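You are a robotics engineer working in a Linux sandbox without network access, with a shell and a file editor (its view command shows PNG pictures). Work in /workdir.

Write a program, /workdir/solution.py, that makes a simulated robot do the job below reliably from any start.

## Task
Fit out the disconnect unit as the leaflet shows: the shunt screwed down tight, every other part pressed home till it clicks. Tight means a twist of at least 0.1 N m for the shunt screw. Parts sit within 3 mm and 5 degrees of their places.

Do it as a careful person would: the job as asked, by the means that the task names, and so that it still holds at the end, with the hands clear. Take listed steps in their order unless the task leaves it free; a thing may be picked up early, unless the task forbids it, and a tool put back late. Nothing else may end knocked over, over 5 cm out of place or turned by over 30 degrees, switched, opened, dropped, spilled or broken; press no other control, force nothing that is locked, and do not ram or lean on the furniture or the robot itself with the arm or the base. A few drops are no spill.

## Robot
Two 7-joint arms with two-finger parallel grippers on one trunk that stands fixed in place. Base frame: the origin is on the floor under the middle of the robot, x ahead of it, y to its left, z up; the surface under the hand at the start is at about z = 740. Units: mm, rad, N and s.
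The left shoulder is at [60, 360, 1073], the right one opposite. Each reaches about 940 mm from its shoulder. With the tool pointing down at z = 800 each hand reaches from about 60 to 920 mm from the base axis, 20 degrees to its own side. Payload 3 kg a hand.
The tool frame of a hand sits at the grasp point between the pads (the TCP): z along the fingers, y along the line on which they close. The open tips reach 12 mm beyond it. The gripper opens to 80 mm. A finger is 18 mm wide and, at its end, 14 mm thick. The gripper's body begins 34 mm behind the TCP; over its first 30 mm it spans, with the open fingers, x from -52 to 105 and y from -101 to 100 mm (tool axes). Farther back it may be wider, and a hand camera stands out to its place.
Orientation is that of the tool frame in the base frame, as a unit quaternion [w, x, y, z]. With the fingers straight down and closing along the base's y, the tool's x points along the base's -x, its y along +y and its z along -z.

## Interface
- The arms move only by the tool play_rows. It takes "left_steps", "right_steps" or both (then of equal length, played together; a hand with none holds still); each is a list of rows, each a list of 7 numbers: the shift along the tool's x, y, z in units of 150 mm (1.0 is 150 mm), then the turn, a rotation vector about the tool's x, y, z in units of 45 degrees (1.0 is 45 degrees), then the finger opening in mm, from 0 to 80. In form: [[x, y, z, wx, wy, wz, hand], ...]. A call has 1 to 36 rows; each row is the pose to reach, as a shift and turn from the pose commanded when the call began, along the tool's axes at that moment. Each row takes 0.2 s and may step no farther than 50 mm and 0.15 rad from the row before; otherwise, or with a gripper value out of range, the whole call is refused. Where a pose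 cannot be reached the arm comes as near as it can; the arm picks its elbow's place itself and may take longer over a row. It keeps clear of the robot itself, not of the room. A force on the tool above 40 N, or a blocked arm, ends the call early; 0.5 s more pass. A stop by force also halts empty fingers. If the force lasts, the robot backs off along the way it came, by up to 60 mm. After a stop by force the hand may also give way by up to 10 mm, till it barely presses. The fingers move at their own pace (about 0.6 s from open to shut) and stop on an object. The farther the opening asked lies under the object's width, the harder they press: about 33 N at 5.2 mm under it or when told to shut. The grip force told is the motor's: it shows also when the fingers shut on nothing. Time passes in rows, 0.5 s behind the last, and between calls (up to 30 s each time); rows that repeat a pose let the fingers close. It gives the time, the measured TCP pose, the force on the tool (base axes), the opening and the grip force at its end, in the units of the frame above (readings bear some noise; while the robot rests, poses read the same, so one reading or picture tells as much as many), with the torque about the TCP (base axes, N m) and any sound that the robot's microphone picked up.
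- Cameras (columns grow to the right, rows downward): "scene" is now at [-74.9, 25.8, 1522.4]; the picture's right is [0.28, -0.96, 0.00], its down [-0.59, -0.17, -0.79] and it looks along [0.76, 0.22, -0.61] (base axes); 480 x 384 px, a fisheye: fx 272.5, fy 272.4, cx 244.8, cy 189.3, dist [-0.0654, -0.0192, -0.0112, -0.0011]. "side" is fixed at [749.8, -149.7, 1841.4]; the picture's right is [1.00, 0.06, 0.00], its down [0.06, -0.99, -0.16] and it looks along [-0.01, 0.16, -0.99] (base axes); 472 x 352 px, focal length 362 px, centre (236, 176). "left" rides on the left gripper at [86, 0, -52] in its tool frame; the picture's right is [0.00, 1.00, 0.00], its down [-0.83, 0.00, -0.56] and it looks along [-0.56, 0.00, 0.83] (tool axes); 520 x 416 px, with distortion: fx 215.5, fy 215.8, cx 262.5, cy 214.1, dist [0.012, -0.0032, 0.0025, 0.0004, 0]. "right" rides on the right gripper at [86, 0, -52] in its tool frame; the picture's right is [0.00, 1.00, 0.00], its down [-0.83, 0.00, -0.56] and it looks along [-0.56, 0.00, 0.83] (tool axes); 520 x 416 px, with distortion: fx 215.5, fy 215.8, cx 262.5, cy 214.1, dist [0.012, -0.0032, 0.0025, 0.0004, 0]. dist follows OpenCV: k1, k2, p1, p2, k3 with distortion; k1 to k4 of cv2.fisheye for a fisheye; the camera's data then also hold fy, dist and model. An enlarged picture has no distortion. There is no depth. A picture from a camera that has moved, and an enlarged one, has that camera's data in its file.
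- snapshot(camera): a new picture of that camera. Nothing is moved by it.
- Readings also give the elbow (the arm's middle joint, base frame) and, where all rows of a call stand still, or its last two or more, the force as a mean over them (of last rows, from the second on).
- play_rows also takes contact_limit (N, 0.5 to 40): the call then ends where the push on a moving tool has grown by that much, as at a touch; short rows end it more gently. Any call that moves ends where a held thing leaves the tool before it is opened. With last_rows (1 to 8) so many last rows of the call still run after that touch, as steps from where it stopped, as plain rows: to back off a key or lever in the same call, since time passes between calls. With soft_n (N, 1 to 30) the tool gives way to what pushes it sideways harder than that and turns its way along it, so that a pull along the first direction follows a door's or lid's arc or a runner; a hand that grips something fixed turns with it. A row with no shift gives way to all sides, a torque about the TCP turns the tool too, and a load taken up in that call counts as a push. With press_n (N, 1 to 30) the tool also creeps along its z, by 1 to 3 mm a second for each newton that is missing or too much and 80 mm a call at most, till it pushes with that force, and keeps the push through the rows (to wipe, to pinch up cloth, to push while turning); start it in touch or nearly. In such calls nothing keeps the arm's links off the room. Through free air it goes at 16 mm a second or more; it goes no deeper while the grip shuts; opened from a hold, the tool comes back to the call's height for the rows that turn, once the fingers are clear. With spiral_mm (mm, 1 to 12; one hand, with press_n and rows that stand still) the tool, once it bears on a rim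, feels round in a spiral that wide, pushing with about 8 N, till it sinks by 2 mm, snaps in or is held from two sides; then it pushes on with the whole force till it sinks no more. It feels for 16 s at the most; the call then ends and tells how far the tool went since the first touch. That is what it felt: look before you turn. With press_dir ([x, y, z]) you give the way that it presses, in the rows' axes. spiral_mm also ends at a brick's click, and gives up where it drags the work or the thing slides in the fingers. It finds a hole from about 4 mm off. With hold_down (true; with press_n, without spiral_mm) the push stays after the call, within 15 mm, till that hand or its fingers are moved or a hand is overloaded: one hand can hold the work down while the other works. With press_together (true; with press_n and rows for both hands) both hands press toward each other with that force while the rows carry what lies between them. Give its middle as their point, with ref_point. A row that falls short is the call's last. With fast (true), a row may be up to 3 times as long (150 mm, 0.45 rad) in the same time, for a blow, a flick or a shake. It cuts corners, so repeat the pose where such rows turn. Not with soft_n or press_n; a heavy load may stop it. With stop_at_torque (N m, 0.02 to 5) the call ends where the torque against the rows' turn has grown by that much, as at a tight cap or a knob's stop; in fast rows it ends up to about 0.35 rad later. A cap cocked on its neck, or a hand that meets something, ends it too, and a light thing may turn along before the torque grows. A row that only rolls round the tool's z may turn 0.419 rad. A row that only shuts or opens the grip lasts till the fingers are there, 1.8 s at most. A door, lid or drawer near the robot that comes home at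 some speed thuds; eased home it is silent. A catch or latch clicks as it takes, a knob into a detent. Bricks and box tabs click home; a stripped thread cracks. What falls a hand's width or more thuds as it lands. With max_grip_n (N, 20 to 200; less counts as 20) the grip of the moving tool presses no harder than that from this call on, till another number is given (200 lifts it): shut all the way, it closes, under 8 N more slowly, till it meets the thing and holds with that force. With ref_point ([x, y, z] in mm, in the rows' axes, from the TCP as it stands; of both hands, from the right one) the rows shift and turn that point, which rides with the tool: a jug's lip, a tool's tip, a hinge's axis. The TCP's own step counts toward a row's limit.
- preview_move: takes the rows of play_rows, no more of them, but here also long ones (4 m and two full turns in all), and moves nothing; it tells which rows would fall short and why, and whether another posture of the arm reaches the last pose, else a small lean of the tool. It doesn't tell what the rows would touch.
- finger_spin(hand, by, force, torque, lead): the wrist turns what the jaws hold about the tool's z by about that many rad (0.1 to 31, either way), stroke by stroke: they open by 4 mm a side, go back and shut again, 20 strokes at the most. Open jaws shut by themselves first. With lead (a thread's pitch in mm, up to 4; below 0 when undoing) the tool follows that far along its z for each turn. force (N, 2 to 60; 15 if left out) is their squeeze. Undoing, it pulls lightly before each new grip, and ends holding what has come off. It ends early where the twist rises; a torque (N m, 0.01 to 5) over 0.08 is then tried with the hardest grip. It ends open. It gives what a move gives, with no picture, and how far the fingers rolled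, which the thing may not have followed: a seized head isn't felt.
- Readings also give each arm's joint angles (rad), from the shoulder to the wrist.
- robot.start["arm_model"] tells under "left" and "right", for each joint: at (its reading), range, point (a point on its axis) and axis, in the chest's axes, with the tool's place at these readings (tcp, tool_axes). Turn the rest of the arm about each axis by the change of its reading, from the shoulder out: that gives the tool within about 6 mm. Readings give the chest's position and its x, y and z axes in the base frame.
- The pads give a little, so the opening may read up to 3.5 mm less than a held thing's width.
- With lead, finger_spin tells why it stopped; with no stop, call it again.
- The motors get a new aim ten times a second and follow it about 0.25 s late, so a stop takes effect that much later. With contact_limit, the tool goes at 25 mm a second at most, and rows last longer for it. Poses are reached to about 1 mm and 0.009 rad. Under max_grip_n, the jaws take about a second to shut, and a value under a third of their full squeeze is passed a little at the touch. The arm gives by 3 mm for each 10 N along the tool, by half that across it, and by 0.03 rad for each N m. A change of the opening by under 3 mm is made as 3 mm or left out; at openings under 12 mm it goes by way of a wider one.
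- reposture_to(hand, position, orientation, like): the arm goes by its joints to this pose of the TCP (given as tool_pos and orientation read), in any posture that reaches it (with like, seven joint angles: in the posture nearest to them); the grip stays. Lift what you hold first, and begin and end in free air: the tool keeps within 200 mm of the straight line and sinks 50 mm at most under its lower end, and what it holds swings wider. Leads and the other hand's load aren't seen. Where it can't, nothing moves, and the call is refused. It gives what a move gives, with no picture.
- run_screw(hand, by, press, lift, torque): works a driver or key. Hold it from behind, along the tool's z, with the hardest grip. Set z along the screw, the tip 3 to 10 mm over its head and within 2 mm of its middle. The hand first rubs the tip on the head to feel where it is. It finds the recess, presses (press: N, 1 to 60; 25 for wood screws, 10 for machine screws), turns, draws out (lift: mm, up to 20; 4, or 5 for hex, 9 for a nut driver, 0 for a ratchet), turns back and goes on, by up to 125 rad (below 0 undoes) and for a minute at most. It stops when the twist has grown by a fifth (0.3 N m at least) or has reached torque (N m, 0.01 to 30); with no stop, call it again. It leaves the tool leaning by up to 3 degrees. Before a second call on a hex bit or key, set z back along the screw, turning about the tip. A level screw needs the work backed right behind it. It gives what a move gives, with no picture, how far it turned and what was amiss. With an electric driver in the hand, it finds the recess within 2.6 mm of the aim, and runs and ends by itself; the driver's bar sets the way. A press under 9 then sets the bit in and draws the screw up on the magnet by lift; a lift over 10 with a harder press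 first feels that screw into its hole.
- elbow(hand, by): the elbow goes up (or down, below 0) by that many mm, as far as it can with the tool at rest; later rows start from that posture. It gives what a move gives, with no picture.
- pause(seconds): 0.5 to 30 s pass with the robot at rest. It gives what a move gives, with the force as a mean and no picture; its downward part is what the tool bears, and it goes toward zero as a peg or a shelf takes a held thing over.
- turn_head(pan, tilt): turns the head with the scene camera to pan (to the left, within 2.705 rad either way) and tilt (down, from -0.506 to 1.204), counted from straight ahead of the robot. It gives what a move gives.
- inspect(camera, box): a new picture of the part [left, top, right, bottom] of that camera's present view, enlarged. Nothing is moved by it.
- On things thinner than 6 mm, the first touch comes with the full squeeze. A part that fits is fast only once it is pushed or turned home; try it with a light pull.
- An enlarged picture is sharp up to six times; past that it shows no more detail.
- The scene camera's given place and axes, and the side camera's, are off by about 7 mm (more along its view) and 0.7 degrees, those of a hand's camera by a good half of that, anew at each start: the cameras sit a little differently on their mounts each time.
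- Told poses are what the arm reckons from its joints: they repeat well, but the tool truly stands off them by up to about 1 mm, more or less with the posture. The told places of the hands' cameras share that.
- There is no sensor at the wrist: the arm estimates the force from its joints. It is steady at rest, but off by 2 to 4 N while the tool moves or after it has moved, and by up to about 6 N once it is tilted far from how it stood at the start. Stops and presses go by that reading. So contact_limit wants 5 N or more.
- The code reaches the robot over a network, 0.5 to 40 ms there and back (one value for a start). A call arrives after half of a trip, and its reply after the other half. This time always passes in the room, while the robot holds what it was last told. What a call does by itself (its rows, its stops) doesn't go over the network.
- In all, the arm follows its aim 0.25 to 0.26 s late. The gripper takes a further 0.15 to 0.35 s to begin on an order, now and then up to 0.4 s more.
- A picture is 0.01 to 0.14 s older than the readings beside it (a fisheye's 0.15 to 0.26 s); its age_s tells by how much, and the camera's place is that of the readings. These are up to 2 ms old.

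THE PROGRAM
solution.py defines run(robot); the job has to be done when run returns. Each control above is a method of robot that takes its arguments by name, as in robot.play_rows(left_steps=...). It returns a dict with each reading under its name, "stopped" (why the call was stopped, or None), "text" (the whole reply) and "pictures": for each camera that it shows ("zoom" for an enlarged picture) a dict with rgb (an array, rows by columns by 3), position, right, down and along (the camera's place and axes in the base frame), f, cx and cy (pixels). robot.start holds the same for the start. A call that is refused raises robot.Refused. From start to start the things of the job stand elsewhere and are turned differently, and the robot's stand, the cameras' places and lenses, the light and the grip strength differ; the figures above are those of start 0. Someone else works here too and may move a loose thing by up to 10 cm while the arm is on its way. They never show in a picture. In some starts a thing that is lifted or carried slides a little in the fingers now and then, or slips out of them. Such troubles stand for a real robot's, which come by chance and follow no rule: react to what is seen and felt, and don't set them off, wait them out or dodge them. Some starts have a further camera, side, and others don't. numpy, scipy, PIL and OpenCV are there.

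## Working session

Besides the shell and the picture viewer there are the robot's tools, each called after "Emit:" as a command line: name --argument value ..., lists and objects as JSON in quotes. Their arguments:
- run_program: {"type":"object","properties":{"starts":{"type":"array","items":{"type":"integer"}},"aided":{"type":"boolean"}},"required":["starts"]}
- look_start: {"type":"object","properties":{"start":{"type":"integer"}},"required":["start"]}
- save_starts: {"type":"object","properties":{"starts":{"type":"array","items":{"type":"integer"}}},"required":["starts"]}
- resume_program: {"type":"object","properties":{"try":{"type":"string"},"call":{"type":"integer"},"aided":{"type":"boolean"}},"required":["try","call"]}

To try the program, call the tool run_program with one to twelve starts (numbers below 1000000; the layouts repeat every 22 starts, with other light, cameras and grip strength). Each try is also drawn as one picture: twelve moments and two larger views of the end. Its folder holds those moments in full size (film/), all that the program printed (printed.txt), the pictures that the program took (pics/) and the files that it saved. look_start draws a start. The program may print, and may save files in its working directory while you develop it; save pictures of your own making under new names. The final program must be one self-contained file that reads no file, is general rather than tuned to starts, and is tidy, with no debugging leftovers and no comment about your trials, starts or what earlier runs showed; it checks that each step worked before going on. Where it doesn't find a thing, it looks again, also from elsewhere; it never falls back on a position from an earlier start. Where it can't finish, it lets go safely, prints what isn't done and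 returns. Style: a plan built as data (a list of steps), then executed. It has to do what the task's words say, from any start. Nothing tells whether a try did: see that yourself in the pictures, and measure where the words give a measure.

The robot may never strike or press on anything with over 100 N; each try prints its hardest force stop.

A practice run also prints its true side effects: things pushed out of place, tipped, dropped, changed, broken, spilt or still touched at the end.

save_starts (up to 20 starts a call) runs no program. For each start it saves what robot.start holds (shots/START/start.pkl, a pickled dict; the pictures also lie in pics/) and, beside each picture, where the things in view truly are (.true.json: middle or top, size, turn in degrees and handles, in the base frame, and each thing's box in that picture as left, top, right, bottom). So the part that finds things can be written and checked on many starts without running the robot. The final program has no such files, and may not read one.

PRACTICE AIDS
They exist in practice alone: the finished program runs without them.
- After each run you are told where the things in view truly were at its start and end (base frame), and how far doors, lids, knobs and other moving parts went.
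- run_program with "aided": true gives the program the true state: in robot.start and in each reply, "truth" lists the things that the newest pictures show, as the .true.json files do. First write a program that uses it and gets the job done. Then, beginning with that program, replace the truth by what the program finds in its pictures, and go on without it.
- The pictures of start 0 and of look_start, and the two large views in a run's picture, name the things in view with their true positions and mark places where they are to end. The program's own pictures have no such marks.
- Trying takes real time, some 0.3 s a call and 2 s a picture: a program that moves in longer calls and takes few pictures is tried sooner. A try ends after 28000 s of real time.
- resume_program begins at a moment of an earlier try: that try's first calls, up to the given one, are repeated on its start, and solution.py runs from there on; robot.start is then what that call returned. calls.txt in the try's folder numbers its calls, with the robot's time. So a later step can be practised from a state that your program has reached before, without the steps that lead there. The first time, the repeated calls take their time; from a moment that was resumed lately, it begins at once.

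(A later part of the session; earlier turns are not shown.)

```bash
cd /workdir && cat src/0_head.py src/1_things.py src/3_arm.py
```

```text
"""Fits out the disconnect unit as its leaflet shows.

Things are found by fitting their outlines to the hand cameras' pictures. The job is the list PLAN at the end.
Units: mm, degrees, N. A pose is a 4 x 4 matrix.
"""
import contextlib
import copy
import functools
import itertools
import re
from collections import namedtuple
from dataclasses import dataclass

import cv2
import numpy as np
from numpy.linalg import inv, norm
from scipy.optimize import least_squares
from scipy.spatial.transform import Rotation


class Trouble(Exception):
    """A step cannot be finished."""


# ---------------------------------------------------------------- poses

def shift(x=0.0, y=0.0, z=0.0):
    pose = np.eye(4)
    pose[:3, 3] = x, y, z
    return pose


def turn(x=0.0, y=0.0, z=0.0):
    """The turn by this rotation vector."""
    pose = np.eye(4)
    pose[:3, :3] = cv2.Rodrigues(np.radians([x, y, z], dtype=float))[0]
    return pose


def offset(six):
    return shift(*six[:3]) @ turn(*six[3:6])


def difference(a, b):
    """The shift and turn that lead from pose a to pose b, in the axes of a."""
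    step = inv(a) @ b
    return np.r_[step[:3, 3], Rotation.from_matrix(step[:3, :3]).as_rotvec(degrees=True)]


def carry(pose, points):
    return np.asarray(points, float) @ pose[:3, :3].T + pose[:3, 3]


def raised(pose, by):
    return shift(z=by) @ pose


def distance(a, b):
    return norm(a[:3, 3] - b[:3, 3])


def heading(pose):
    """How far the pose's y axis is turned about the vertical."""
    return np.degrees(np.arctan2(-pose[0, 1], pose[1, 1]))


def wrap(angle, middle=0.0):
    return (angle - middle + 180) % 360 - 180 + middle


def pointing(yaw, tilt):
    """Fingers down, turned by yaw, then tilted about their closing line so that the camera rises."""
    return turn(z=yaw) @ turn(y=180 + tilt)


# ---------------------------------------------------------------- what the things look like

# How a colour differs from its surroundings, in red, green and blue. Metal may differ in any way.
TINTS = {"dark": (-1, -1, -1), "white": (1, 1, 1), "orange": (1, -0.2, -0.8), "red": (1, -1, 0), "blue": (-1, 0, 1),
         "yellow": (0.5, 0.5, -1), "copper": (1, -0.8, -0.2), "brown": (1, -1, -0.3), "window": (-1, 0.2, 0.8),
         "metal": (0, 0, 0)}
# The least and greatest hue (degrees) and saturation that a colour may show.
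HUES = {"orange": (8, 44, 0.5, 1), "red": (-25, 12, 0.45, 1), "blue": (195, 245, 0.4, 1),
        "yellow": (28, 68, 0.35, 1), "copper": (2, 42, 0.3, 1), "brown": (2, 50, 0.25, 1),
        "white": (-60, 300, 0, 0.25)}

# A convex piece of a thing. One with no colour only hides other pieces and is in the hand's way.
Solid = namedtuple("Solid", "colour corners round", defaults=[False])


def ring(width, depth, radius):
    if not radius:
        return np.array([[width, depth], [-width, depth], [-width, -depth], [width, -depth]]) / 2
    angles = (np.arange(4)[:, None] + np.linspace(0, 1, 5)).ravel() * np.pi / 2
    signs = np.repeat([[1, 1], [-1, 1], [-1, -1], [1, -1]], 5, axis=0)
    return signs * (np.array([width, depth]) / 2 - 0.999 * radius) + 0.999 * radius * np.c_[np.cos(angles), np.sin(angles)]


def block(colour, x, y, width, depth, low, high, radius=0.0, bevel=0.0):
    """An upright block; radius rounds its upright edges, bevel those of its top."""
    layers = [(low, 0.0), (high - bevel, 0.0), (high - 0.29 * bevel, 0.29 * bevel), (high, bevel)]
    rings = [(ring(width - 2 * less, depth - 2 * less, radius - less) + (x, y), z) for z, less in dict.fromkeys(layers)]
    return Solid(colour, np.vstack([np.c_[points, np.full(len(points), z)] for points, z in rings]))


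def mark(colour, x, y, width, depth, z, radius=0.0):
    return block(colour, x, y, width, depth, z, z, radius)


def roll(colour, start, end, diameter, bevel=0.0):
    """A cylinder along x; bevel rounds the rim at its end."""
    corners = block(colour, 0, 0, diameter, diameter, 0, abs(end - start), diameter / 2, bevel).corners[:, [2, 0, 1]]
    return Solid(colour, corners * [np.sign(end - start), 1, 1] + [start, 0, 0], True)


def lathed(colour, *profile):
    """An upright round solid, from pairs of height and diameter."""
    return Solid(colour, np.vstack([block(colour, 0, 0, width, width, z, z, width / 2).corners for z, width in profile]))


def relay_socket(colour, x, y):
    slots = [(0, 8, 6.7, 1.7), (0, -8, 1.7, 6.7), (8, 0, 1.7, 6.7), (-8, 0, 1.7, 6.7)]
    return [block(colour, x, y, 31.2, 31.2, 36, 48, 2.5)] + [mark("dark", x + a, y + b, w, d, 48) for a, b, w, d in slots]


def blade_socket(colour, x, y):
    return [block(colour, x, y, 13.3, 34.2, 36, 47, 2)] + [mark("dark", x, y + b, 1.7, 8.5, 47) for b in (-7.3, 7.3)]


def relay(colour):
    return [block(colour, 0, 0, 27.6, 27.6, 2.8, 24.6, 1.8, 1.4), mark("dark", 0, -10.5, 15.8, 2.9, 24.6),
            block("dark", 0, 0, 28, 28, 0, 2.8, 1)]


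def blade_fuse(colour):
    return [block(colour, 0, 0, 9.2, 29.4, 16.2, 18.6, 0.7), block(colour, 0, 0, 8.4, 27, 0, 16.2, 1),
            mark("white", 0, 10.2, 1.4, 3.6, 18.6), mark("white", 0, -10.2, 1.4, 3.6, 18.6)]


# Where the jaws may take a thing: the hand's yaw, the width between the jaws, and the middle of the pads.
Grip = namedtuple("Grip", "yaw width point")


def grips(height, along_x=None, along_y=None, x=0.0):
    """The grips that close along a thing's x and y, given its widths there; the narrower one comes first."""
    both = [Grip(yaw, width, (x, 0, height)) for yaw, width in ((90, along_x), (0, along_y)) if width]
    return tuple(sorted(both, key=lambda grip: grip.width))


@dataclass
class Kind:
    """A kind of thing. Its frame has z up, with the origin under its middle, on the face that it rests on."""
    solids: list
    colour: str             # a colour that it shows ...
    spot: tuple             # ... at this point
    rest: float = 0.0       # height of the origin over the bench, where it is laid out
    symmetry: int = 180     # the least turn about z after which it looks the same
    foot: float = 0.0       # how far its pins reach under the origin
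    sunk: float = 14.0      # how far it has to rise to come clear of what it is laid out on
    skirt: float = 0.0      # how far it comes down round what it covers
    grips: tuple = ()       # the better ones first
    side: str = "right"     # the hand that takes it
    rolls: tuple = (0,)     # turns about its x after which it looks the same
    rests: tuple = ()       # its poses on the unit at which it can be put aside
    wobble: float = 0.4     # how far it may lean toward one pad
    shiny: bool = False     # whether only its hue tells it from what is around it
    clear: bool = False     # whether it can be seen through
    stand: tuple = ()       # the solids of what it is laid out on


TRAY = (block(None, 0, 0, 70, 56, -18, 0),)
KINDS = {
    "unit": Kind(
        relay_socket("orange", -88, 30) + relay_socket("white", -42, 30)
        + blade_socket("red", -92, -28) + blade_socket("blue", -62, -28)
        + [mark("white", 25, 37, 56, 17, 45.4, 2), block(None, 25, 37, 56, 17, 36, 45.3)]
        + [mark("dark", 25 + a, 37, 3.2, 3.2, 45.4, 1.6) for a in (-17, 17)]
        + [block("white", 5, -37, 80.2, 26.2, 36, 51.3, 2), block("orange", 84, 0, 32.1, 54.1, 36, 75.3, 3),
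           block("white", 10, 0, 62, 21.8, 36, 40.6, 1), block(None, 0, 0, 226, 116, 6, 36),
           block(None, 0, 0, 276, 140, 0, 6), block(None, 0, 0, 268, 24, 6, 32)]
        + [block(None, 10 + a, 0, 16, 22, 40.6, 57) for a in (-23, 23)],
        "blue", (-62, -28, 47), symmetry=360),
    "shunt": Kind(
        [block("copper", 0, 0, 71.9, 17.9, 0, 6.6, 0.5), block("dark", 0, 0, 18, 17.6, 6.6, 18.4)]
        + [block("copper", a, 0, 4, 17.9, 6.6, 18.6, 0.3) for a in (-11, 11)],
        "copper", (18, 0, 6.6), grips=grips(17, along_x=26) + grips(15, along_y=18)
        + tuple(Grip(yaw, 32, (0, 0, 18)) for yaw in (55, 125, 40, 140, 70, 110, 25, 155))),
    "screw": Kind(
        [lathed("yellow", (0, 10.7), (2.9, 10.7), (3.8, 9.6), (4.2, 7.4)), lathed("yellow", (0, 5.9), (-10.7, 5.9), (-12, 3.4))],
        "yellow", (0, 0, 4), rest=26, symmetry=1, foot=12, grips=grips(4.5, along_y=11), wobble=3, shiny=True,
        stand=(block(None, 0, 0, 60, 60, -26, -8),)),
    "cartridge fuse": Kind(
        [roll("dark", -3.7, 3.7, 13.5)] + [roll("white", 3.7 * way, 14.9 * way, 13.4) for way in (1, -1)]
        + [roll("metal", 14.9 * way, 25.5 * way, 14, 1.1) for way in (1, -1)],
        "white", (9, 0, 7), rest=31, foot=7, grips=grips(3, along_y=14), rolls=(0, -8, 8, -16, 16),
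        stand=(block(None, 0, 0, 80, 56, -31, -13), block(None, -18, 0, 7, 26, -13, -1), block(None, 18, 0, 7, 26, -13, -1))),
    "resistor": Kind(
        [block("yellow", 0, 0, 50, 14.4, 0.3, 14.3, 1, 1)],
        "yellow", (0, 0, 14), rest=18, foot=8, grips=grips(11, along_x=50) + grips(11, along_y=14), side="left",
        rests=(shift(-63, -28, 46.7),), stand=TRAY),
    "white relay": Kind(relay("white"), "white", (10, 0, 24.6), rest=18, symmetry=360, foot=11,
                        grips=grips(16, 28, 28), side="left", stand=TRAY),
    "orange relay": Kind(relay("orange"), "orange", (10, 0, 24.6), rest=18, symmetry=360, foot=11,
                         grips=grips(16, 28, 28), side="left", stand=TRAY),
    "blue fuse": Kind(blade_fuse("blue"), "blue", (0, 0, 18.6), rest=18, foot=10,
                      grips=grips(13, 9, 29), side="left", stand=TRAY),
    "red fuse": Kind(blade_fuse("red"), "red", (0, 0, 18.6), rest=18, foot=10,
                     grips=grips(13, 9, 29), side="left", stand=TRAY),
    "cover": Kind(
        [block("dark", -4.3, 0, 55.2, 13.6, 48.6, 70, 3, 3), mark("orange", 84, 0, 40.6, 62.6, 48.5, 2),
         mark("window", 84, 0, 25.4, 47.4, 48.3, 1), mark("yellow", -70.4, -48, 60.2, 12.2, 48.8),
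         block(None, 0, 0, 230, 120, 0, 48)],
        "yellow", (-70, -48, 49), symmetry=360, grips=grips(62, 56, 14, x=-4.3)
        + tuple(Grip(yaw, 57, (-4.3, 0, 62)) for yaw in (78, 102, 66, 114)), side="left", skirt=46, clear=True),
    "service plug": Kind(
        [block("orange", 0, 0, 34, 56, 0, 10.7, 4, 1.3), block("orange", 0, 0, 13, 46.2, 10.7, 30.2, 3, 3)],
        "orange", (0, 0, 30), rest=26.8, foot=23, sunk=25, grips=grips(23, 13, 46),
        stand=(block(None, 0, 0, 60, 56, -27, -9),)),
    "driver": Kind(
        [block("orange", 0, 0, 42, 42, 116.9, 219.5, 6.7, 6), mark("dark", 0, 0, 9.9, 2.2, 219.5),
         mark("dark", 0, 0, 2.2, 9.9, 219.5), block(None, 0, 0, 32, 32, 88, 116.7), block(None, 0, 0, 6.4, 6.4, 0, 88)],
        "orange", (0, 0, 219), rest=6, symmetry=90, sunk=66,
        grips=grips(203, along_y=42) + tuple(Grip(yaw, 54, (0, 0, 203)) for yaw in (14, -14, 28, -28))),
    "block": Kind(
        [block("brown", 0, 0, 105, 70, 0, 70), mark("dark", 0, 0, 9, 9, 70, 4.5)], "brown", (25, 0, 70)),
}


def kind_of(name):
    return KINDS[name.rstrip(" 12")]


def hand_boxes(opening):
    """Five steps of each finger, then the body, its knob, the wrist and the camera, as opposite corners in the tool frame."""
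    finger = np.array([[[-9, 0, -6], [9, 14.4, 10.5]], [[-9, 8, -10], [9, 16.4, -6]], [[-9.5, 10, -15], [9.5, 19, -10]],
                       [[-10, 12, -21], [10, 22.5, -15]], [[-11, 14, -34], [11, 29, -21]]])
    finger[:, :, 1] += opening / 2
    return np.vstack([finger, np.sort(finger * [1, -1, 1], axis=1),
                      [[[-26, -102, -48], [26, 102, -34]], [[-32, -102, -100], [32, 102, -48]],
                       [[-52, -15, -68], [-26, 15, -34]], [[-60, -60, -270], [60, 60, -100]],
                       [[26, -16, -80], [105, 16, -34]]]])


def finger_solids(opening):
    """The pads and their backings, as the hand's camera sees them."""
    pad = block("dark", 0, 4.55, 18, 8.9, -5.15, 9.3).corners
    backing = block("white", 9, 11.55, 0, 5, -6.1, 9.45).corners
    return [Solid(colour, (corners + [0, opening / 2, 0]) * [1, sign, 1])
            for sign in (1, -1) for colour, corners in (("dark", pad), ("white", backing))]


def boxes_of(solids, axes=np.eye(3)):
    """How far each solid reaches along the axes, either way."""
    return np.array([[along.min(0), along.max(0)] for along in (solid.corners @ axes.T for solid in solids)])


# ---------------------------------------------------------------- moving

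FINGER_END = np.array([9, 14.4, 10.5])      # a corner of the shut fingers' tips
PAD_DEPTH = 2.0         # from the tool point to the middle of the pads
LONGEST_STRETCH = 704   # from shoulder to wrist, a little short of a straight arm
SPREAD = 0.2            # how far the tool strays outward for each mm that the arm gives under a downward press


def surface_points(boxes, spacing):
    points = []
    for low, high in boxes:
        grid = np.stack(np.meshgrid(*[np.linspace(a, b, int((b - a) / spacing) + 2) for a, b in zip(low, high)]), -1)
        points.append(grid[((grid == low) | (grid == high)).any(-1)])
    return np.vstack(points)


@functools.cache
def hand_points(opening):
    """Points on the fingers and on the rest of the hand, in the tool frame."""
    boxes = hand_boxes(opening)
    return surface_points(boxes[:10], 5), surface_points(boxes[10:], 12)


def clearance(points, columns):
    """The least gap between the points and things standing on the bench, given as (pose, boxes)."""
    least = np.inf
    for pose, boxes in columns:
        if pose[2, 2] < 0.9:
            corners = carry(pose, surface_points(boxes, 1e3))
            pose, boxes = np.eye(4), np.array([[corners.min(0), corners.max(0)]])
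        local = carry(inv(pose), points)
        near = ((local < boxes[:, 1].max(0) + 40) & (local > boxes[:, 0].min(0) - [40, 40, np.inf])).all(1)
        if near.any():
            local = local[near, None]
            outside = np.maximum(local - boxes[:, 1], boxes[:, 0] - [0, 0, np.inf] - local)
            least = min(least, (norm(np.maximum(outside, 0), axis=2) + np.minimum(outside.max(2), 0)).min())
    return min(least, 40.0)


class Arm:
    """One arm with its gripper and camera."""

    def __init__(self, robot, side):
        self.robot, self.side, self.sign = robot, side, 1 if side == "left" else -1
        self.read(robot.start)
        self.aim, self.jaws = self.pose, 80.0
        self.lens = robot.start["pictures"][side]
        self.told_mount = self.mount = inv(self.pose) @ camera_pose(self.lens)
        self.shoulder = (np.array(robot.start["chest position"])
                         + np.array(robot.start["arm_model"][side]["point"][0]) @ np.array(robot.start["chest axes"]))
        self.held = None    # the name of what the jaws hold ...
        self.hold = None    # ... and its pose in the tool frame
        self.clicked = False    # whether a click has been heard, and no pop since

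    def read(self, reply):
        w, x, y, z = reply[self.side + "_orientation"]
        self.pose = shift(*reply[self.side + "_tool_pos"])
        self.pose[:3, :3] = Rotation.from_quat([x, y, z, w]).as_matrix()
        self.force, self.opening = np.array(reply[self.side + "_wrist_force"]), reply[self.side + "_opening"]
        self.reply = reply
        return reply

    def yaw(self, pose):
        """The heading of a pose, counted within the range that the wrist can turn through."""
        return wrap(heading(pose), -70 * self.sign)

    def slack(self, pose):
        """How far a pose lies inside what the arm can reach: mm of stretch or degrees of wrist turn, whichever is less."""
        flange = carry(pose, [0, 0, -207]) - self.shoulder
        along = flange @ pose[:3, 2]
        stretch = np.hypot(along, np.sqrt(flange @ flange - along ** 2) - 88)
        twist = self.sign * (np.degrees(np.arctan2(flange[1], flange[0])) - self.yaw(pose))
        return min(LONGEST_STRETCH - stretch, 2 * (204 - twist), 2 * (twist + 110))

    def between(self, start, goal, step):
        """Evenly spaced poses up to the goal, at most step mm and 7.5 degrees apart."""
        yaws = self.yaw(start), self.yaw(goal)
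        first = turn(z=-yaws[0]) @ shift(*-start[:3, 3]) @ start
        lean = difference(first, turn(z=-yaws[1]) @ shift(*-goal[:3, 3]) @ goal)[3:]
        count = int(max(distance(start, goal) / step, (abs(yaws[1] - yaws[0]) + norm(lean)) / 7.5)) + 1
        return [shift(*(start[:3, 3] + part * (goal - start)[:3, 3])) @ turn(z=yaws[0] + part * (yaws[1] - yaws[0]))
                @ first @ turn(*lean * part) for part in np.arange(1, count + 1) / count]

    def play(self, poses, **options):
        """Plays the poses as rows. Returns whether it got through them without a stop."""
        while poses:
            steps = [difference(self.aim, pose) for pose in poses[:36]]
            steps = list(itertools.takewhile(lambda step: norm(step[3:]) < 160, steps))
            rows = [[*map(float, step / [150, 150, 150, 45, 45, 45]), float(self.jaws)] for step in steps]
            self.read(self.robot.play_rows(**{self.side + "_steps": rows}, **options))
            for sound in re.findall("snap|click|pop", str(self.reply.get("heard"))):
                self.clicked = sound != "pop"
            if self.reply["stopped"]:
                self.aim = self.pose
                return False
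            self.aim, poses = poses[len(rows) - 1], poses[len(rows):]
        return True

    def move(self, *goals, step=30.0):
        """Moves through free air, in straight lines."""
        poses = [self.aim]
        for goal in goals:
            poses += self.between(poses[-1], goal, step)
        if not self.play(poses[1:]):
            raise Trouble(f"the {self.side} arm was stopped: {self.reply['stopped']}")
        for _ in range(2):
            miss = difference(self.pose, goals[-1])
            if norm(miss[:3]) < 1.6 and norm(miss[3:]) < 0.8:
                return
            self.aim = self.pose
            self.play(self.between(self.aim, goals[-1], step))
        if distance(self.pose, goals[-1]) > 3:
            self.aim = self.pose
            raise Trouble(f"the {self.side} arm fell short of its goal")

    def settle(self, goal):
        """Moves to the goal and makes up for what the joints lag behind."""
        self.move(goal, step=12)
        for _ in range(3):
            miss = carry(goal, self.hold[:3, 3]) - carry(self.pose, self.hold[:3, 3])
            if norm(miss[:2]) > 0.35:
                self.play([shift(*0.7 * miss[:2]) @ self.aim])

    def check_hold(self):
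        if self.held and self.opening < 3:
            name, self.held = self.held, None
            raise Trouble(f"the {name} is not between the jaws")

    def set_jaws(self, opening):
        self.jaws = float(np.clip(opening, 0, 80))
        self.play([self.aim] * 2)

    def feel_to(self, goal, force, step=4.0):
        """Moves slowly toward the goal till something is touched. Returns whether it got there."""
        return self.play(self.between(self.aim, goal, step), contact_limit=force)

    def press(self, force, seconds=1, way=(0, 0), **options):
        """Presses down for so long, then goes this way along the bench with the push kept.

        The arm spreads under the load, so the press leans toward the shoulder to come out straight.
        """
        inward = (self.shoulder - self.aim[:3, 3])[:2]
        down = np.r_[SPREAD * inward / norm(inward), -1] @ self.aim[:3, :3]
        poses = [self.aim] * int(5 * seconds) + self.between(self.aim, shift(*way) @ self.aim, 5)
        self.play(poses, press_n=force, press_dir=(down / norm(down)).tolist(), **options)
        self.aim = self.pose

    def look(self, points=None, margin=8.0):
        """A picture enlarged on these points of the base frame, or the whole view."""
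        size = np.array(self.lens["rgb"].shape[1::-1], float)
        low, high = np.zeros(2), size
        if points is not None:
            ahead = carry(inv(self.pose @ self.mount), np.reshape(points, (-1, 3)))
            depth = np.maximum(ahead[:, 2:], 20)
            pixels = self.lens["f"] * ahead[:, :2] / depth + (self.lens["cx"], self.lens["cy"])
            pad = self.lens["f"] * margin / depth + 3
            low, high = np.clip((pixels - pad).min(0), 0, size), np.clip((pixels + pad).max(0), 0, size)
            half = size * np.clip(((high - low) / size).max(), 1 / 6, 1) / 2
            middle = np.clip((low + high) / 2, half, size - half)
            low, high = middle - half, middle + half
        reply = self.robot.inspect(camera=self.side, box=[int(round(edge)) for edge in (*low, *high)])
        return Picture(reply["pictures"]["zoom"], self)

    def facing(self, point, away, yaw, tilt):
        """The tool's pose at which its camera looks at the point from so far away."""
        attitude = pointing(yaw, tilt)
        return shift(*(np.array(point) - carry(attitude @ self.mount, [0, 0, away]))) @ attitude
```

```bash
cd /workdir && cat src/2_vision.py
```

```text
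# ---------------------------------------------------------------- seeing

# Axes that box in a cylinder along x closely.
ROUND_AXES = np.array([[1, 0, 0]] + [[0, np.cos(angle), np.sin(angle)] for angle in np.arange(8) * np.pi / 8])
# Points on a thing's outline: in its frame, in the picture, their outward normals there, and their tints.
Outline = namedtuple("Outline", "points pixels normals tints")
# Solids to be fitted to a picture, and the (pose, boxes) of things that may hide them.
Sight = namedtuple("Sight", "picture solids screens")


class Picture:
    """An enlarged picture, with the tool's pose and the jaws' opening at the time."""

    def __init__(self, data, arm):
        self.image = cv2.GaussianBlur(data["rgb"].astype(np.float32), (0, 0), 0.8)
        self.focal, self.centre = data["f"], np.array([data["cx"], data["cy"]])
        self.tool, self.opening, self.arm = arm.pose, arm.opening, arm

    @property
    def camera(self):
        return self.tool @ self.arm.mount

    def hues(self):
        """The same picture with light and shade evened out."""
        even = copy.copy(self)
        even.image = 150 * self.image / (self.image.max(2, keepdims=True) + 12)
        return even

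    def pixels(self, points):
        """Where points of the camera's frame appear."""
        return self.focal * points[..., :2] / points[..., 2:] + self.centre

    def shows(self, pixels, margin=5):
        return ((pixels > margin) & (pixels < np.array(self.image.shape[1::-1]) - margin)).all(-1)

    def scale(self, point):
        """Pixels for each mm at a point of the base frame."""
        return self.focal / max(carry(inv(self.camera), point)[2], 30)

    def mask(self, colour):
        hue, saturation, value = cv2.split(cv2.cvtColor(self.image / 255, cv2.COLOR_RGB2HSV))
        hue = wrap(hue, 120)
        low, high, pale, deep = HUES[colour]
        bright = np.median(value) * (1.05 if colour == "white" else 0.35)
        return (hue >= low) & (hue <= high) & (saturation >= pale) & (saturation <= deep) & (value > min(bright, 0.85))


def camera_pose(data):
    pose = shift(*data["position"])
    pose[:3, :3] = Rotation.from_matrix(np.c_[data["right"], data["down"], data["along"]]).as_matrix()
    return pose


def ray_entries(eye, points, boxes):
    """For each ray from the eye through a point, and each box: where it enters (1 is at the point), or infinity."""
    ways = points - eye
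    ways = np.where(abs(ways) < 1e-9, 1e-9, ways)[:, None]
    a, b = (boxes[:, 0] - eye) / ways, (boxes[:, 1] - eye) / ways
    first, last = np.minimum(a, b).max(2), np.maximum(a, b).min(2)
    return np.where((first < last) & (last > 0), first, np.inf)


def outline(sight, view, spacing=5.0, margin=5):
    """The visible outline of the solids, to within margin of the picture's rim; view is their pose in the camera's frame."""
    picture, pieces = sight.picture, []
    for index, solid in enumerate(sight.solids):
        ahead = carry(view, solid.corners)
        if solid.colour is None or ahead[:, 2].min() < 5:
            continue
        flat = picture.pixels(ahead)
        start = cv2.convexHull(flat.astype(np.float32), returnPoints=False)[:, 0]
        end = np.roll(start, -1)
        sides = flat[end] - flat[start]
        lengths = norm(sides, axis=1) + 1e-9
        if lengths.sum() < 10 and not np.ptp(solid.corners[:, 2]):
            continue
        count = int(np.clip(lengths.sum() / spacing, 10, 400))
        along = (np.arange(count) + 0.5) / count * lengths.sum()
        k = np.searchsorted(np.cumsum(lengths), along)
        left = ((np.cumsum(lengths)[k] - along) / lengths[k])[:, None]
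        pieces.append(np.c_[solid.corners[start[k]] * left + solid.corners[end[k]] * (1 - left),
                            sides[k, ::-1] * [1, -1] / lengths[k, None],
                            np.tile(TINTS[solid.colour] / (norm(TINTS[solid.colour]) + 1e-9), (count, 1)), np.full(count, index)])
    table = np.vstack(pieces + [np.zeros((0, 9))])
    table = table[picture.shows(picture.pixels(carry(view, table[:, :3])), margin)]
    ahead, normals, owner = carry(view, table[:, :3]), table[:, 3:5], table[:, 8].astype(int)
    axes = ROUND_AXES if any(solid.round for solid in sight.solids) else np.eye(3)
    boxes = boxes_of(sight.solids, axes)
    bulky = (boxes[:, 1] - boxes[:, 0]).min(1) > 0
    colours = np.array([str(solid.colour) for solid in sight.solids])
    others = bulky & (owner[:, None] != np.arange(len(boxes)))
    hidden, back = np.zeros(len(table), bool), inv(view)
    for aside in (-2.0, 2.5):
        beside = ahead + np.c_[normals * aside * ahead[:, 2:] / picture.focal, np.zeros(len(table))]
        entries = np.where(others, ray_entries(axes @ back[:3, 3], carry(back, beside) @ axes.T, boxes), np.inf)
        first = entries.min(1)
        alike = bulky[owner] & (colours[owner] == colours[entries.argmin(1)]) & np.isfinite(first)
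        hidden |= (first < 1 - 1.2 / ahead[:, 2]) | (aside > 0) & alike
        for pose, screen in sight.screens:
            into = inv(pose) @ picture.camera
            hidden |= (ray_entries(into[:3, 3], carry(into, beside), screen) < 1).any(1)
    return Outline(table[~hidden, :3], picture.pixels(ahead[~hidden]), normals[~hidden], table[~hidden, 5:8])


def find_edges(sight, line, reach):
    """The edge of the right tint within reach (pixels) of each point of an outline, and how distinct it is (0 to 1)."""
    steps = np.arange(-reach - 1, reach + 1.01, 0.5)
    profile = 0.0
    for aside in (-1.2, 0.0, 1.2):
        at = (line.pixels + aside * line.normals[:, ::-1] * [1, -1])[:, None] + steps[:, None] * line.normals[:, None]
        profile = profile + cv2.remap(sight.picture.image, at.astype(np.float32), None, cv2.INTER_LINEAR,
                                      borderMode=cv2.BORDER_REPLICATE) / 3
    slope = profile[:, :-2] - profile[:, 2:]
    slope = np.where(line.tints.any(1, keepdims=True), (slope * line.tints[:, None]).sum(2), norm(slope, axis=2))
    before, here, after = slope[:, :-2], slope[:, 1:-1], slope[:, 2:]
    merit = np.where((here >= before) & (here >= after), here * np.exp(-0.5 * (steps[2:-2] / reach) ** 2), -1.0)
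    best = np.arange(len(merit)), merit.argmax(1)
    bend = np.minimum(before[best] - 2 * here[best] + after[best], -1e-6)
    found = steps[2:-2][best[1]] + 0.25 * np.clip((before[best] - after[best]) / bend, -2, 2)
    return line.pixels + found[:, None] * line.normals, np.clip((here[best] - 2) / 5, 0, 1) * (merit[best] > 0)


def fit(sights, views, spread, reaches=(3, 2, 1.2, 0.7, 0.5), start=None):
    """Adjusts some numbers, expected within spread of zero, till the outlines lie on the pictures' edges.

    views(numbers) gives each sight's pose in its camera's frame. Edges are sought within each of the reaches (mm) in turn.
    Returns the numbers and the share of the outlines that was seen.
    """
    spread = np.maximum(spread, 1e-4)
    numbers, share = np.zeros(len(spread)) if start is None else np.array(start, float), 0.0
    for reach in reaches:
        seen = []
        for index, (sight, view) in enumerate(zip(sights, views(numbers))):
            line = outline(sight, view)
            if len(line.points):
                scale = sight.picture.focal / np.median(carry(view, line.points)[:, 2])
                seen.append((index, line, scale, *find_edges(sight, line, max(2.0, reach * scale))))
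        if sum(len(line.points) for _, line, *_ in seen) < 10:
            return numbers, 0.0

        def misses(values):
            poses = views(values)
            return np.concatenate([((sights[k].picture.pixels(carry(poses[k], line.points)) - edges) * line.normals).sum(1)
                                   / scale for k, line, scale, edges, _ in seen])

        distinct = np.concatenate([weights for *_, weights in seen])
        grain = np.concatenate([np.full(len(weights), 1 / scale) for _, _, scale, _, weights in seen])
        miss = misses(numbers)
        slopes = np.array([misses(numbers + 0.01 * unit) - miss for unit in np.eye(len(numbers))]).T / 0.01
        change = np.zeros(len(numbers))
        for _ in range(6):
            weight = distinct / (1 + ((miss + slopes @ change) / np.maximum(0.3 * reach, 0.5 * grain)) ** 2) / (0.3 + grain) ** 2
            change = np.linalg.solve(slopes.T @ (slopes * weight[:, None]) + np.diag(spread ** -2.0),
                                     -slopes.T @ (weight * miss) - numbers / spread ** 2)
        numbers = numbers + change
        share = np.mean(distinct * (abs(miss + slopes @ change) < 0.3 + 0.7 * grain))
    return numbers, share


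def fit_pose(sights, guess, spread, reaches=(3, 2, 1.2, 0.7, 0.5), about=None):
    """The pose near the guess that suits the pictures best; spread is in the axes of about, or else of the guess."""
    about = guess if about is None else about
    backs, rest = [inv(sight.picture.camera) @ about for sight in sights], inv(about) @ guess
    numbers, share = fit(sights, lambda six: [back @ offset(six) @ rest for back in backs], spread, reaches)
    return about @ offset(numbers) @ rest, share


def share_across(sight, pose, ways):
    """The share of the outline that is seen at this pose among those parts that a shift would move; the least for the ways."""
    picture, back = sight.picture, inv(sight.picture.camera)
    line = outline(sight, back @ pose)
    if len(line.points) < 10:
        return 0.0
    scale = picture.focal / np.median(carry(back @ pose, line.points)[:, 2])
    edges, distinct = find_edges(sight, line, max(2.0, 0.5 * scale))
    seen = distinct * (norm(edges - line.pixels, axis=1) < 0.3 * scale + 0.7)
    moves = (picture.pixels(carry(back @ shift(*way) @ pose, line.points)) - line.pixels for way in ways)
    return min(np.average(seen, weights=(move * line.normals).sum(1) ** 2 + 1e-9) for move in moves)


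class Contrast:
    """Tells how well an outline, moved about in a picture, meets edges there within about blur pixels."""

    def __init__(self, picture, blur):
        smooth = cv2.GaussianBlur(picture.image, (0, 0), blur)
        level = smooth.max(2, keepdims=True) + 30
        self.slopes = np.stack([np.gradient(smooth, axis=axis) * blur / level for axis in (1, 0)], 2)
        self.picture = picture

    def rate(self, line, moves):
        """A rate for each move; a move is one shift in pixels for all points of the outline, or one for each."""
        every = np.flatnonzero(line.tints.any(1))[::1 + len(line.points) // 150]
        if len(every) < 8:
            return np.zeros(len(moves))
        at = line.pixels[every] + (moves[:, None] if moves.ndim == 2 else moves[:, every])
        inside = self.picture.shows(at, 1)
        at = np.rint(at * inside[..., None]).astype(int)
        wanted = -line.normals[every, :, None] * line.tints[every, None, :]
        return (np.tanh(np.einsum("mpac,pac->mp", self.slopes[at[..., 1], at[..., 0]], wanted) / 0.06) * inside).mean(1)


def align(sight, guess, radius):
    """The guess, shifted across the line of sight by up to radius (mm) to where its outline meets most edges."""
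    picture = sight.picture
    view = inv(picture.camera) @ guess
    line = outline(sight, view, 3)
    if len(line.points) < 8:
        return guess
    scale = picture.focal / np.median(carry(view, line.points)[:, 2])
    grid = np.mgrid[-12:13, -12:13].reshape(2, -1).T * radius / 12
    rates = Contrast(picture, max(1.0, scale * radius / 10)).rate(line, grid * scale)
    best = grid[(rates * (1 - 0.15 * (norm(grid, axis=1) / radius) ** 2)).argmax()]
    return shift(*picture.camera[:3, :2] @ best) @ guess


def slides(sight, guess, pads):
    """Likely poses of a thing that may have slid and turned between the pads."""
    picture, back = sight.picture, inv(sight.picture.camera)
    contrast = Contrast(picture, max(1.0, 0.7 * picture.scale(pads[:3, 3])))
    shifts = np.mgrid[-12:13, 0:1, -8:17].reshape(3, -1).T @ pads[:3, :3].T
    for pitch in range(-36, 37, 6):
        pose = pads @ turn(y=pitch) @ inv(pads) @ guess
        line = outline(sight, back @ pose, 6)
        rates = contrast.rate(line, picture.pixels(carry(back, carry(pose, line.points) + shifts[:, None])) - line.pixels)
        yield shift(*shifts[(rates - norm(shifts, axis=1) / 150).argmax()]) @ pose


def search(picture, kind, attitudes, allowed, keep=8):
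    """The likeliest poses of a thing in a picture, best first.

    attitudes: its possible poses when it is at x = y = 0, before a turn about the vertical. allowed tests places (n x 2).
    """
    sight, camera, found = Sight(picture, kind.solids, []), picture.camera, []
    back = inv(camera)
    rows, columns = np.nonzero(picture.mask(kind.colour))
    rays = np.c_[(np.c_[columns, rows] - picture.centre) / picture.focal, np.ones(len(rows))] @ camera[:3, :3].T
    in_tool = inv(picture.tool)
    behind_hand = ray_entries(carry(in_tool, camera[:3, 3]), carry(in_tool, camera[:3, 3] + rays), hand_boxes(picture.opening)[:-1])
    rays, contrast = rays[(rays[:, 2] < -0.3) & np.isinf(behind_hand).all(1)], None
    for attitude in attitudes:
        spot = carry(attitude, kind.spot)
        seeds = np.unique(np.rint((camera[:3, 3] + rays * (spot[2] - camera[2, 3]) / rays[:, 2:])[:, :2] / 2), axis=0) * 2
        seeds = seeds[allowed(seeds)]
        radius = max(norm(carry(attitude, solid.corners)[:, :2], axis=1).max() for solid in kind.solids if solid.colour)
        upright = attitude[2, 2] > 0.99
        yaws = np.arange(0, kind.symmetry if upright else 360, min(10, np.degrees(3.5 / radius)))
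        tiles = np.unique(seeds // 50, axis=0, return_inverse=True)[1].ravel()
        for tile in range(tiles.max() + 1 if len(seeds) else 0):
            places = np.c_[seeds[tiles == tile], np.full((tiles == tile).sum(), spot[2])]
            middle = places.mean(0)
            contrast = contrast or Contrast(picture, max(1.0, 1.3 * picture.scale(middle)))
            moves = picture.pixels(carry(back, places)) - picture.pixels(carry(back, middle))
            for yaw in yaws if len(places) > 3 else ():
                about_spot = turn(z=yaw) @ shift(*-spot) @ attitude
                rates = contrast.rate(outline(sight, back @ shift(*middle) @ about_spot, 3, -999), moves)
                found.append((rates.max(), shift(*places[rates.argmax()]) @ about_spot))
    best = []
    for rate, pose in sorted(found, key=lambda entry: -entry[0]):
        if len(best) < keep and rate > 0.2 and all(distance(pose, other) > 8 or kind.symmetry > 1
                                                   and norm(difference(other, pose)[3:]) > 25 for other in best):
            best.append(pose)
    return best
```

```bash
cd /workdir && cat src/4_bench.py
```

```text
# ---------------------------------------------------------------- the bench

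BENCH_TOP = 740.0
# Where a hand's camera looks for things: the point (y counts to the hand's own side), its distance, yaw and tilt.
LOOKOUTS = [((700, 230), 370, 180, 38), ((880, 380), 480, 180, 72), ((800, 60), 340, 180, 34), ((760, 400), 350, 150, 34),
            ((720, 200), 400, 0, 0), ((600, 100), 340, 90, 20), ((600, 400), 340, 90, 20)]
ON_BENCH = [4, 4, 0.6, 0.2, 0.2, 4]     # how far a thing that stands upright may be from where it is thought to be
HOVER = 45.0                            # how high over a thing the hand stops to look at it
TAKE_GAP, LEAVE_GAP = 9.0, 4.0          # how much wider than a thing the jaws are when they come and go

# A way to hold a thing: its pose in the tool frame, its width between the jaws, and how awkward it is.
Grasp = namedtuple("Grasp", "hold width cost")


class Bench:
    """What is known about the things on the bench, and the arms' ways among them."""

    def __init__(self, robot):
        self.robot = robot
        self.arms = {side: Arm(robot, side) for side in ("left", "right")}
        self.poses = {}     # the things that stand somewhere
        self.stands = {}    # the trays and the block that they were laid out on, as (pose, boxes)

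    def columns(self, but=None):
        top = np.array([[[400, -900, 0], [1200, 900, BENCH_TOP]]])
        return ([(np.eye(4), top), *self.stands.values()]
                + [(pose, boxes_of(kind_of(name).solids)) for name, pose in self.poses.items() if name != but])

    def note(self, name, pose):
        self.poses[name], kind = pose, kind_of(name)
        if kind.stand and abs(pose[2, 3] - BENCH_TOP - kind.rest) < 2.5 and pose[2, 2] > 0.99:
            self.stands[name] = pose, boxes_of(kind.stand)

    def forget(self, name):
        self.poses.pop(name, None)

    def holder(self, name):
        return next((arm for arm in self.arms.values() if arm.held == name), None)

    def sight(self, picture, name):
        """A thing in a picture, with all that may hide it."""
        arm, screens = picture.arm, [(picture.tool, hand_boxes(picture.opening)[:-1])]
        screens += [(raised(pose, -1), boxes) for pose, boxes in self.stands.values()]
        others = {**self.poses, **({arm.held: picture.tool @ arm.hold} if arm.held else {})}
        for other, pose in others.items():
            kind = kind_of(other)
            if other != name and (name != "unit" or distance(pose, self.poses.get(name, pose)) < 250) and other != "unit":
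                screens.append((pose, boxes_of([solid for solid in kind.solids if solid.colour or not kind.clear])))
        return Sight(picture.hues() if kind_of(name).shiny else picture, kind_of(name).solids, screens)

    # ---- ways

    def gap(self, arm, pose, columns):
        """How far the hand and what it holds stay from the columns."""
        points = [surface_points(hand_boxes(arm.jaws), 16)]
        if arm.held:
            kind = kind_of(arm.held)
            points.append(carry(arm.hold, surface_points(boxes_of(kind.solids) - [[0, 0, kind.foot], [0, 0, 0]], 16)))
        return clearance(carry(pose, np.vstack(points)), columns)

    def travel(self, arm, goal):
        """Takes the hand to the goal, over whatever stands between and within the arm's reach."""
        start, columns = arm.aim, self.columns()
        if np.allclose(start, goal) and abs(arm.jaws - arm.opening) < 12:
            return
        needed = min(20, self.gap(arm, start, columns) - 1, self.gap(arm, goal, columns) - 1)
        lowest_slack = min(0, arm.slack(start), arm.slack(goal)) - 6

        def drawn_in(pose, height, pull):
            inward = (arm.shoulder - pose[:3, 3])[:2]
            return shift(*inward * pull / norm(inward), max(0, BENCH_TOP + height - pose[2, 3])) @ pose

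        ways = sorted(itertools.product((0, 140, 190, 240, 290, 340, 400, 460), (0, 40, 80, 140, 220)), key=sum)
        for height, pull in ways:
            stops = [start, drawn_in(start, height, 0), drawn_in(start, height, pull), drawn_in(goal, height, pull),
                     drawn_in(goal, height, 0), goal]
            for route in (stops, stops[:1] + stops[2:4] + stops[5:]):
                route = [start] + [b for a, b in zip(route, route[1:]) if not np.allclose(a, b)]
                poses = [pose for a, b in zip(route, route[1:]) for pose in arm.between(a, b, 20)]
                if (all(arm.slack(pose) >= lowest_slack for pose in poses)
                        and all(self.gap(arm, pose, columns) >= needed for pose in poses)):
                    return arm.move(*route[1:], goal)
        raise Trouble(f"the {arm.side} arm finds no free way")

    def park(self, arm):
        goal = shift(440, 420 * arm.sign, 1090) @ pointing(-90 * arm.sign, 0)
        if distance(arm.pose, goal) > 5:
            self.travel(arm, goal)

    def plain_view(self, arm):
        """The nearest pose, turned as now, at which the camera sees nothing but bench and trays behind the held thing."""
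        things = [(pose, boxes_of(kind_of(name).solids)) for name, pose in self.poses.items()]
        around = carry(arm.hold, surface_points([[[-8, -8, -15], [8, 8, 8]]], 8))
        for way in sorted(itertools.product(range(-160, 41, 40), range(-80, 81, 40), range(0, 121, 30)), key=norm):
            tool = shift(*way) @ arm.aim
            behind = any(np.isfinite(ray_entries((inv(pose) @ tool @ arm.mount)[:3, 3], carry(inv(pose) @ tool, around), boxes)).any()
                         for pose, boxes in things)
            if not behind and (not any(way) or arm.slack(tool) > 0 and self.gap(arm, tool, self.columns()) > 15):
                return tool
        return arm.aim

    def use(self, side):
        """The arm of that side, with the other one out of its way."""
        self.park(self.arms["left" if side == "right" else "right"])
        return self.arms[side]

    # ---- finding

    def close_look(self, arm, name, pose, margin=8.0):
        corners = np.vstack([solid.corners for solid in kind_of(name).solids if solid.colour])
        return arm.look(carry(pose, corners), margin)

    def measure(self, arm, name, guess, spread=ON_BENCH, radius=10.0):
        """The thing's pose from where the camera is now, or None if it isn't seen near the guess."""
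        sight = self.sight(self.close_look(arm, name, guess, radius + 3), name)
        near = align(sight, guess, radius)
        eye = sight.picture.camera[:3, 3]
        near[:3, 3] = eye + (near[:3, 3] - eye) * (guess[2, 3] - eye[2]) / (near[2, 3] - eye[2])
        pose, share = max((fit_pose([sight], start, spread) for start in (guess, near)), key=lambda fitted: fitted[1])
        log("measured", name, difference(guess, pose), round(share, 2), keep=(sight, pose))  # DEV
        return pose if share > 0.6 else None

    def look_again(self, arm, name):
        """Measures a thing anew from where the camera is, or forgets its place. Returns whether it was seen."""
        seen = self.measure(arm, name, self.poses[name])
        self.forget(name)
        if seen is not None:
            self.note(name, seen)
        return seen is not None

    def spot(self, arm, picture, name):
        """Looks for a thing all over a picture and checks the likeliest places in enlarged ones. Returns whether it is found."""
        kind = kind_of(name)
        taken = [(pose, boxes_of(kind_of(other).solids)) for other, pose in self.poses.items()
                 if {other, name} != {"driver", "block"}]

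        def free(places):
            free = (abs(places - (780, 0)) < (225, 640)).all(1)
            for pose, boxes in taken:
                local = carry(inv(pose), np.c_[places, np.full(len(places), pose[2, 3])])[:, None, :2]
                free &= ~((local > boxes[:, 0, :2]) & (local < boxes[:, 1, :2])).all(2).any(1)
            return free

        best, least = None, 0.68
        for guess in search(picture, kind, [shift(z=BENCH_TOP + kind.rest)], free):
            screens = [(raised(guess, -1), boxes_of(kind.stand))] if kind.stand else []
            sight = self.sight(self.close_look(arm, name, guess, 14), name)._replace(screens=screens)
            back = inv(sight.picture.camera)
            for angle in range(0, kind.symmetry, 90):
                pose, share = fit_pose([sight], guess @ turn(z=angle), [5, 5, 2, 0.3, 0.3, 6], (4, 3, 2, 1.2, 0.8))
                share *= len(outline(sight, back @ pose).points) / max(len(outline(sight, back @ pose, margin=-999).points), 1)
                log('spot', name, six(pose)[[0, 1, 2, 5]], round(share, 2))  # DEV
                if share > least and all(distance(pose, other) > 14 for other, _ in taken):
                    best, least = pose, share
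            if least > 0.85:
                break
        if best is not None:
            self.note(name, shift(*best[:2, 3], BENCH_TOP + kind.rest) @ turn(z=heading(best)))
        return best is not None

    def find(self, arm, names):
        """Looks for the things from one lookout after another. Returns those that it did not find."""
        for name in names:
            self.poses.pop(name, None)
        for (x, y), away, yaw, tilt in LOOKOUTS:
            if names:
                arm.jaws = arm.jaws if arm.held else 80.0
                self.travel(arm, arm.facing((x, y * arm.sign, BENCH_TOP), away, -yaw * arm.sign, tilt))
                picture = arm.look()
                names = [name for name in names if not self.spot(arm, picture, name)]
        return names

    def locate(self, name):
        """Where the thing is; both hands look for it if that isn't known."""
        for side in sorted(self.arms, key=lambda side: side != kind_of(name).side):
            if name not in self.poses:
                self.find(self.use(side), [name])
        if name not in self.poses:
            raise Trouble(f"the {name} is not to be found")
        return self.poses[name]

    def calibrate(self, arm):
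        """Works out how the camera sits on the hand: its turn from three views of the unit, its place from the fingers."""
        unit, sights, seen = self.poses["unit"], [], []
        for yaw, tilt, opening in ((180, 30, 30), (90, -15, 55), (0, -12, 76)):
            arm.jaws, columns = float(opening), self.columns()
            views = (arm.facing(carry(unit, (0, 0, 45)), away, -yaw * arm.sign, tilt) for away in range(170, 400, 30))
            self.travel(arm, next(pose for pose in views if self.gap(arm, pose, columns) > 25))
            sights.append(self.sight(arm.look(), "unit"))
            pose, _ = fit_pose(sights[-1:], align(sights[-1], unit, 24), [15, 15, 15, 1, 1, 2], (5, 4, 3, 2, 1.2, 0.7))
            seen.append(inv(sights[-1].picture.camera) @ pose)
        pictures = [sight.picture for sight in sights]

        def unit_views(numbers):
            return [inv(picture.tool @ arm.told_mount @ offset(numbers)) @ unit @ offset(numbers[6:]) for picture in pictures]

        spread, corners = np.array([4, 4, 6, 0.6, 0.6, 0.6, 8, 8, 1, 0.1, 0.1, 3]), [[-80, -30, 47], [-80, 30, 47], [80, 0, 60]]
        start = least_squares(lambda numbers: np.r_[numbers / spread, np.ravel(
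            [carry(a, corners) - carry(b, corners) for a, b in zip(unit_views(numbers), seen)])], np.zeros(12)).x
        numbers, share = fit(sights, unit_views, spread, (2, 1.2, 0.7, 0.5), start)
        mount = arm.told_mount @ offset(numbers)
        fingers = [Sight(picture, finger_solids(picture.opening), []) for picture in pictures]
        finer, finger_share = fit(fingers, lambda six: [inv(mount @ offset(six))] * 3, [1, 1, 1, 0.02, 0.02, 0.05], (2, 1.2, 0.8, 0.5))
        if share < 0.6 or finger_share < 0.4:
            raise Trouble(f"the {arm.side} camera does not show the unit and the fingers where they should be")
        arm.mount, self.poses["unit"] = mount @ offset(finer), unit @ offset(numbers[6:])
        log("calibrated", arm.side, numbers, share, finer, finger_share)  # DEV

    # ---- grasps

    def awkwardness(self, arm, tool, opening, columns):
        """How badly a pose of the hand suits the arm's reach and the room among the columns; infinite if not at all."""
        slack = min(arm.slack(tool), arm.slack(raised(tool, HOVER)))
        if slack < -8:
            return np.inf
        fingers, body = (clearance(carry(tool, points), columns) for points in hand_points(opening))
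        if fingers < -0.5 or body < 3:
            return np.inf
        return (max(0, 12 - slack) / 8 + max(0, -slack) + 3 * max(0, 2 - fingers) + max(0, 14 - body) / 2
                + 20 * abs(tool[2, 1]) + abs(arm.yaw(tool) + 120 * arm.sign) / 900)

    def best_turn(self, arm, name, place, tool, opening):
        """Of the poses that look like this place of a thing, the best for a tool pose in its frame: (awkwardness, pose)."""
        kind = kind_of(name)
        columns = self.columns(but=name) + [(place, boxes_of(kind.solids))]
        alike = [place @ turn(z=angle) @ turn(x=roll) for angle in range(0, 360, max(kind.symmetry, 15)) for roll in kind.rolls]
        return min(((self.awkwardness(arm, pose @ tool, opening, columns), pose) for pose in alike), key=lambda pair: pair[0])

    def choose_grasp(self, arm, name, pose, seat=None, grips=None):
        """The best way to take a thing at this pose, and on to the seat if one is given; None if there is none."""
        kind = kind_of(name)
        choices = [(min(2 * rank, 5) + abs(tilt) / 9 + higher / 2, grip.width,
                    shift(*grip.point) @ shift(z=higher) @ pointing(grip.yaw + flip, tilt) @ shift(z=-PAD_DEPTH))
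                   for rank, grip in enumerate(grips or kind.grips) for flip in (0, 180)[:1 + (kind.symmetry > 180)]
                   for tilt in range(-75, 76, 3) for higher in (0, 2, 4)]
        best, least = None, np.inf
        for cost, width, tool in sorted(choices, key=lambda choice: choice[0]):
            if cost < least:
                more, here = self.best_turn(arm, name, pose, tool, width + TAKE_GAP)
                cost += more
                if cost < least and seat is not None:
                    cost += self.best_turn(arm, name, seat, tool, width + LEAVE_GAP)[0]
                if cost < least:
                    best, least = Grasp(inv(here @ tool) @ pose, width, cost), cost
        return best

    def free_places(self, arm, name):
        """Places on the bench, on this arm's side, where the thing would stand clear of all else."""
        kind, columns = kind_of(name), self.columns(but=name)[1:]
        points = surface_points(boxes_of(kind.solids), 15)
        places = (shift(x, y * arm.sign, BENCH_TOP + kind.foot) @ turn(z=yaw)
                  for y in (280, 360, 440, 200, 520) for x in (740, 680, 800) for yaw in (90, 0, 45, 135))
        return (place for place in places if clearance(carry(place, points), columns) > 25)
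```

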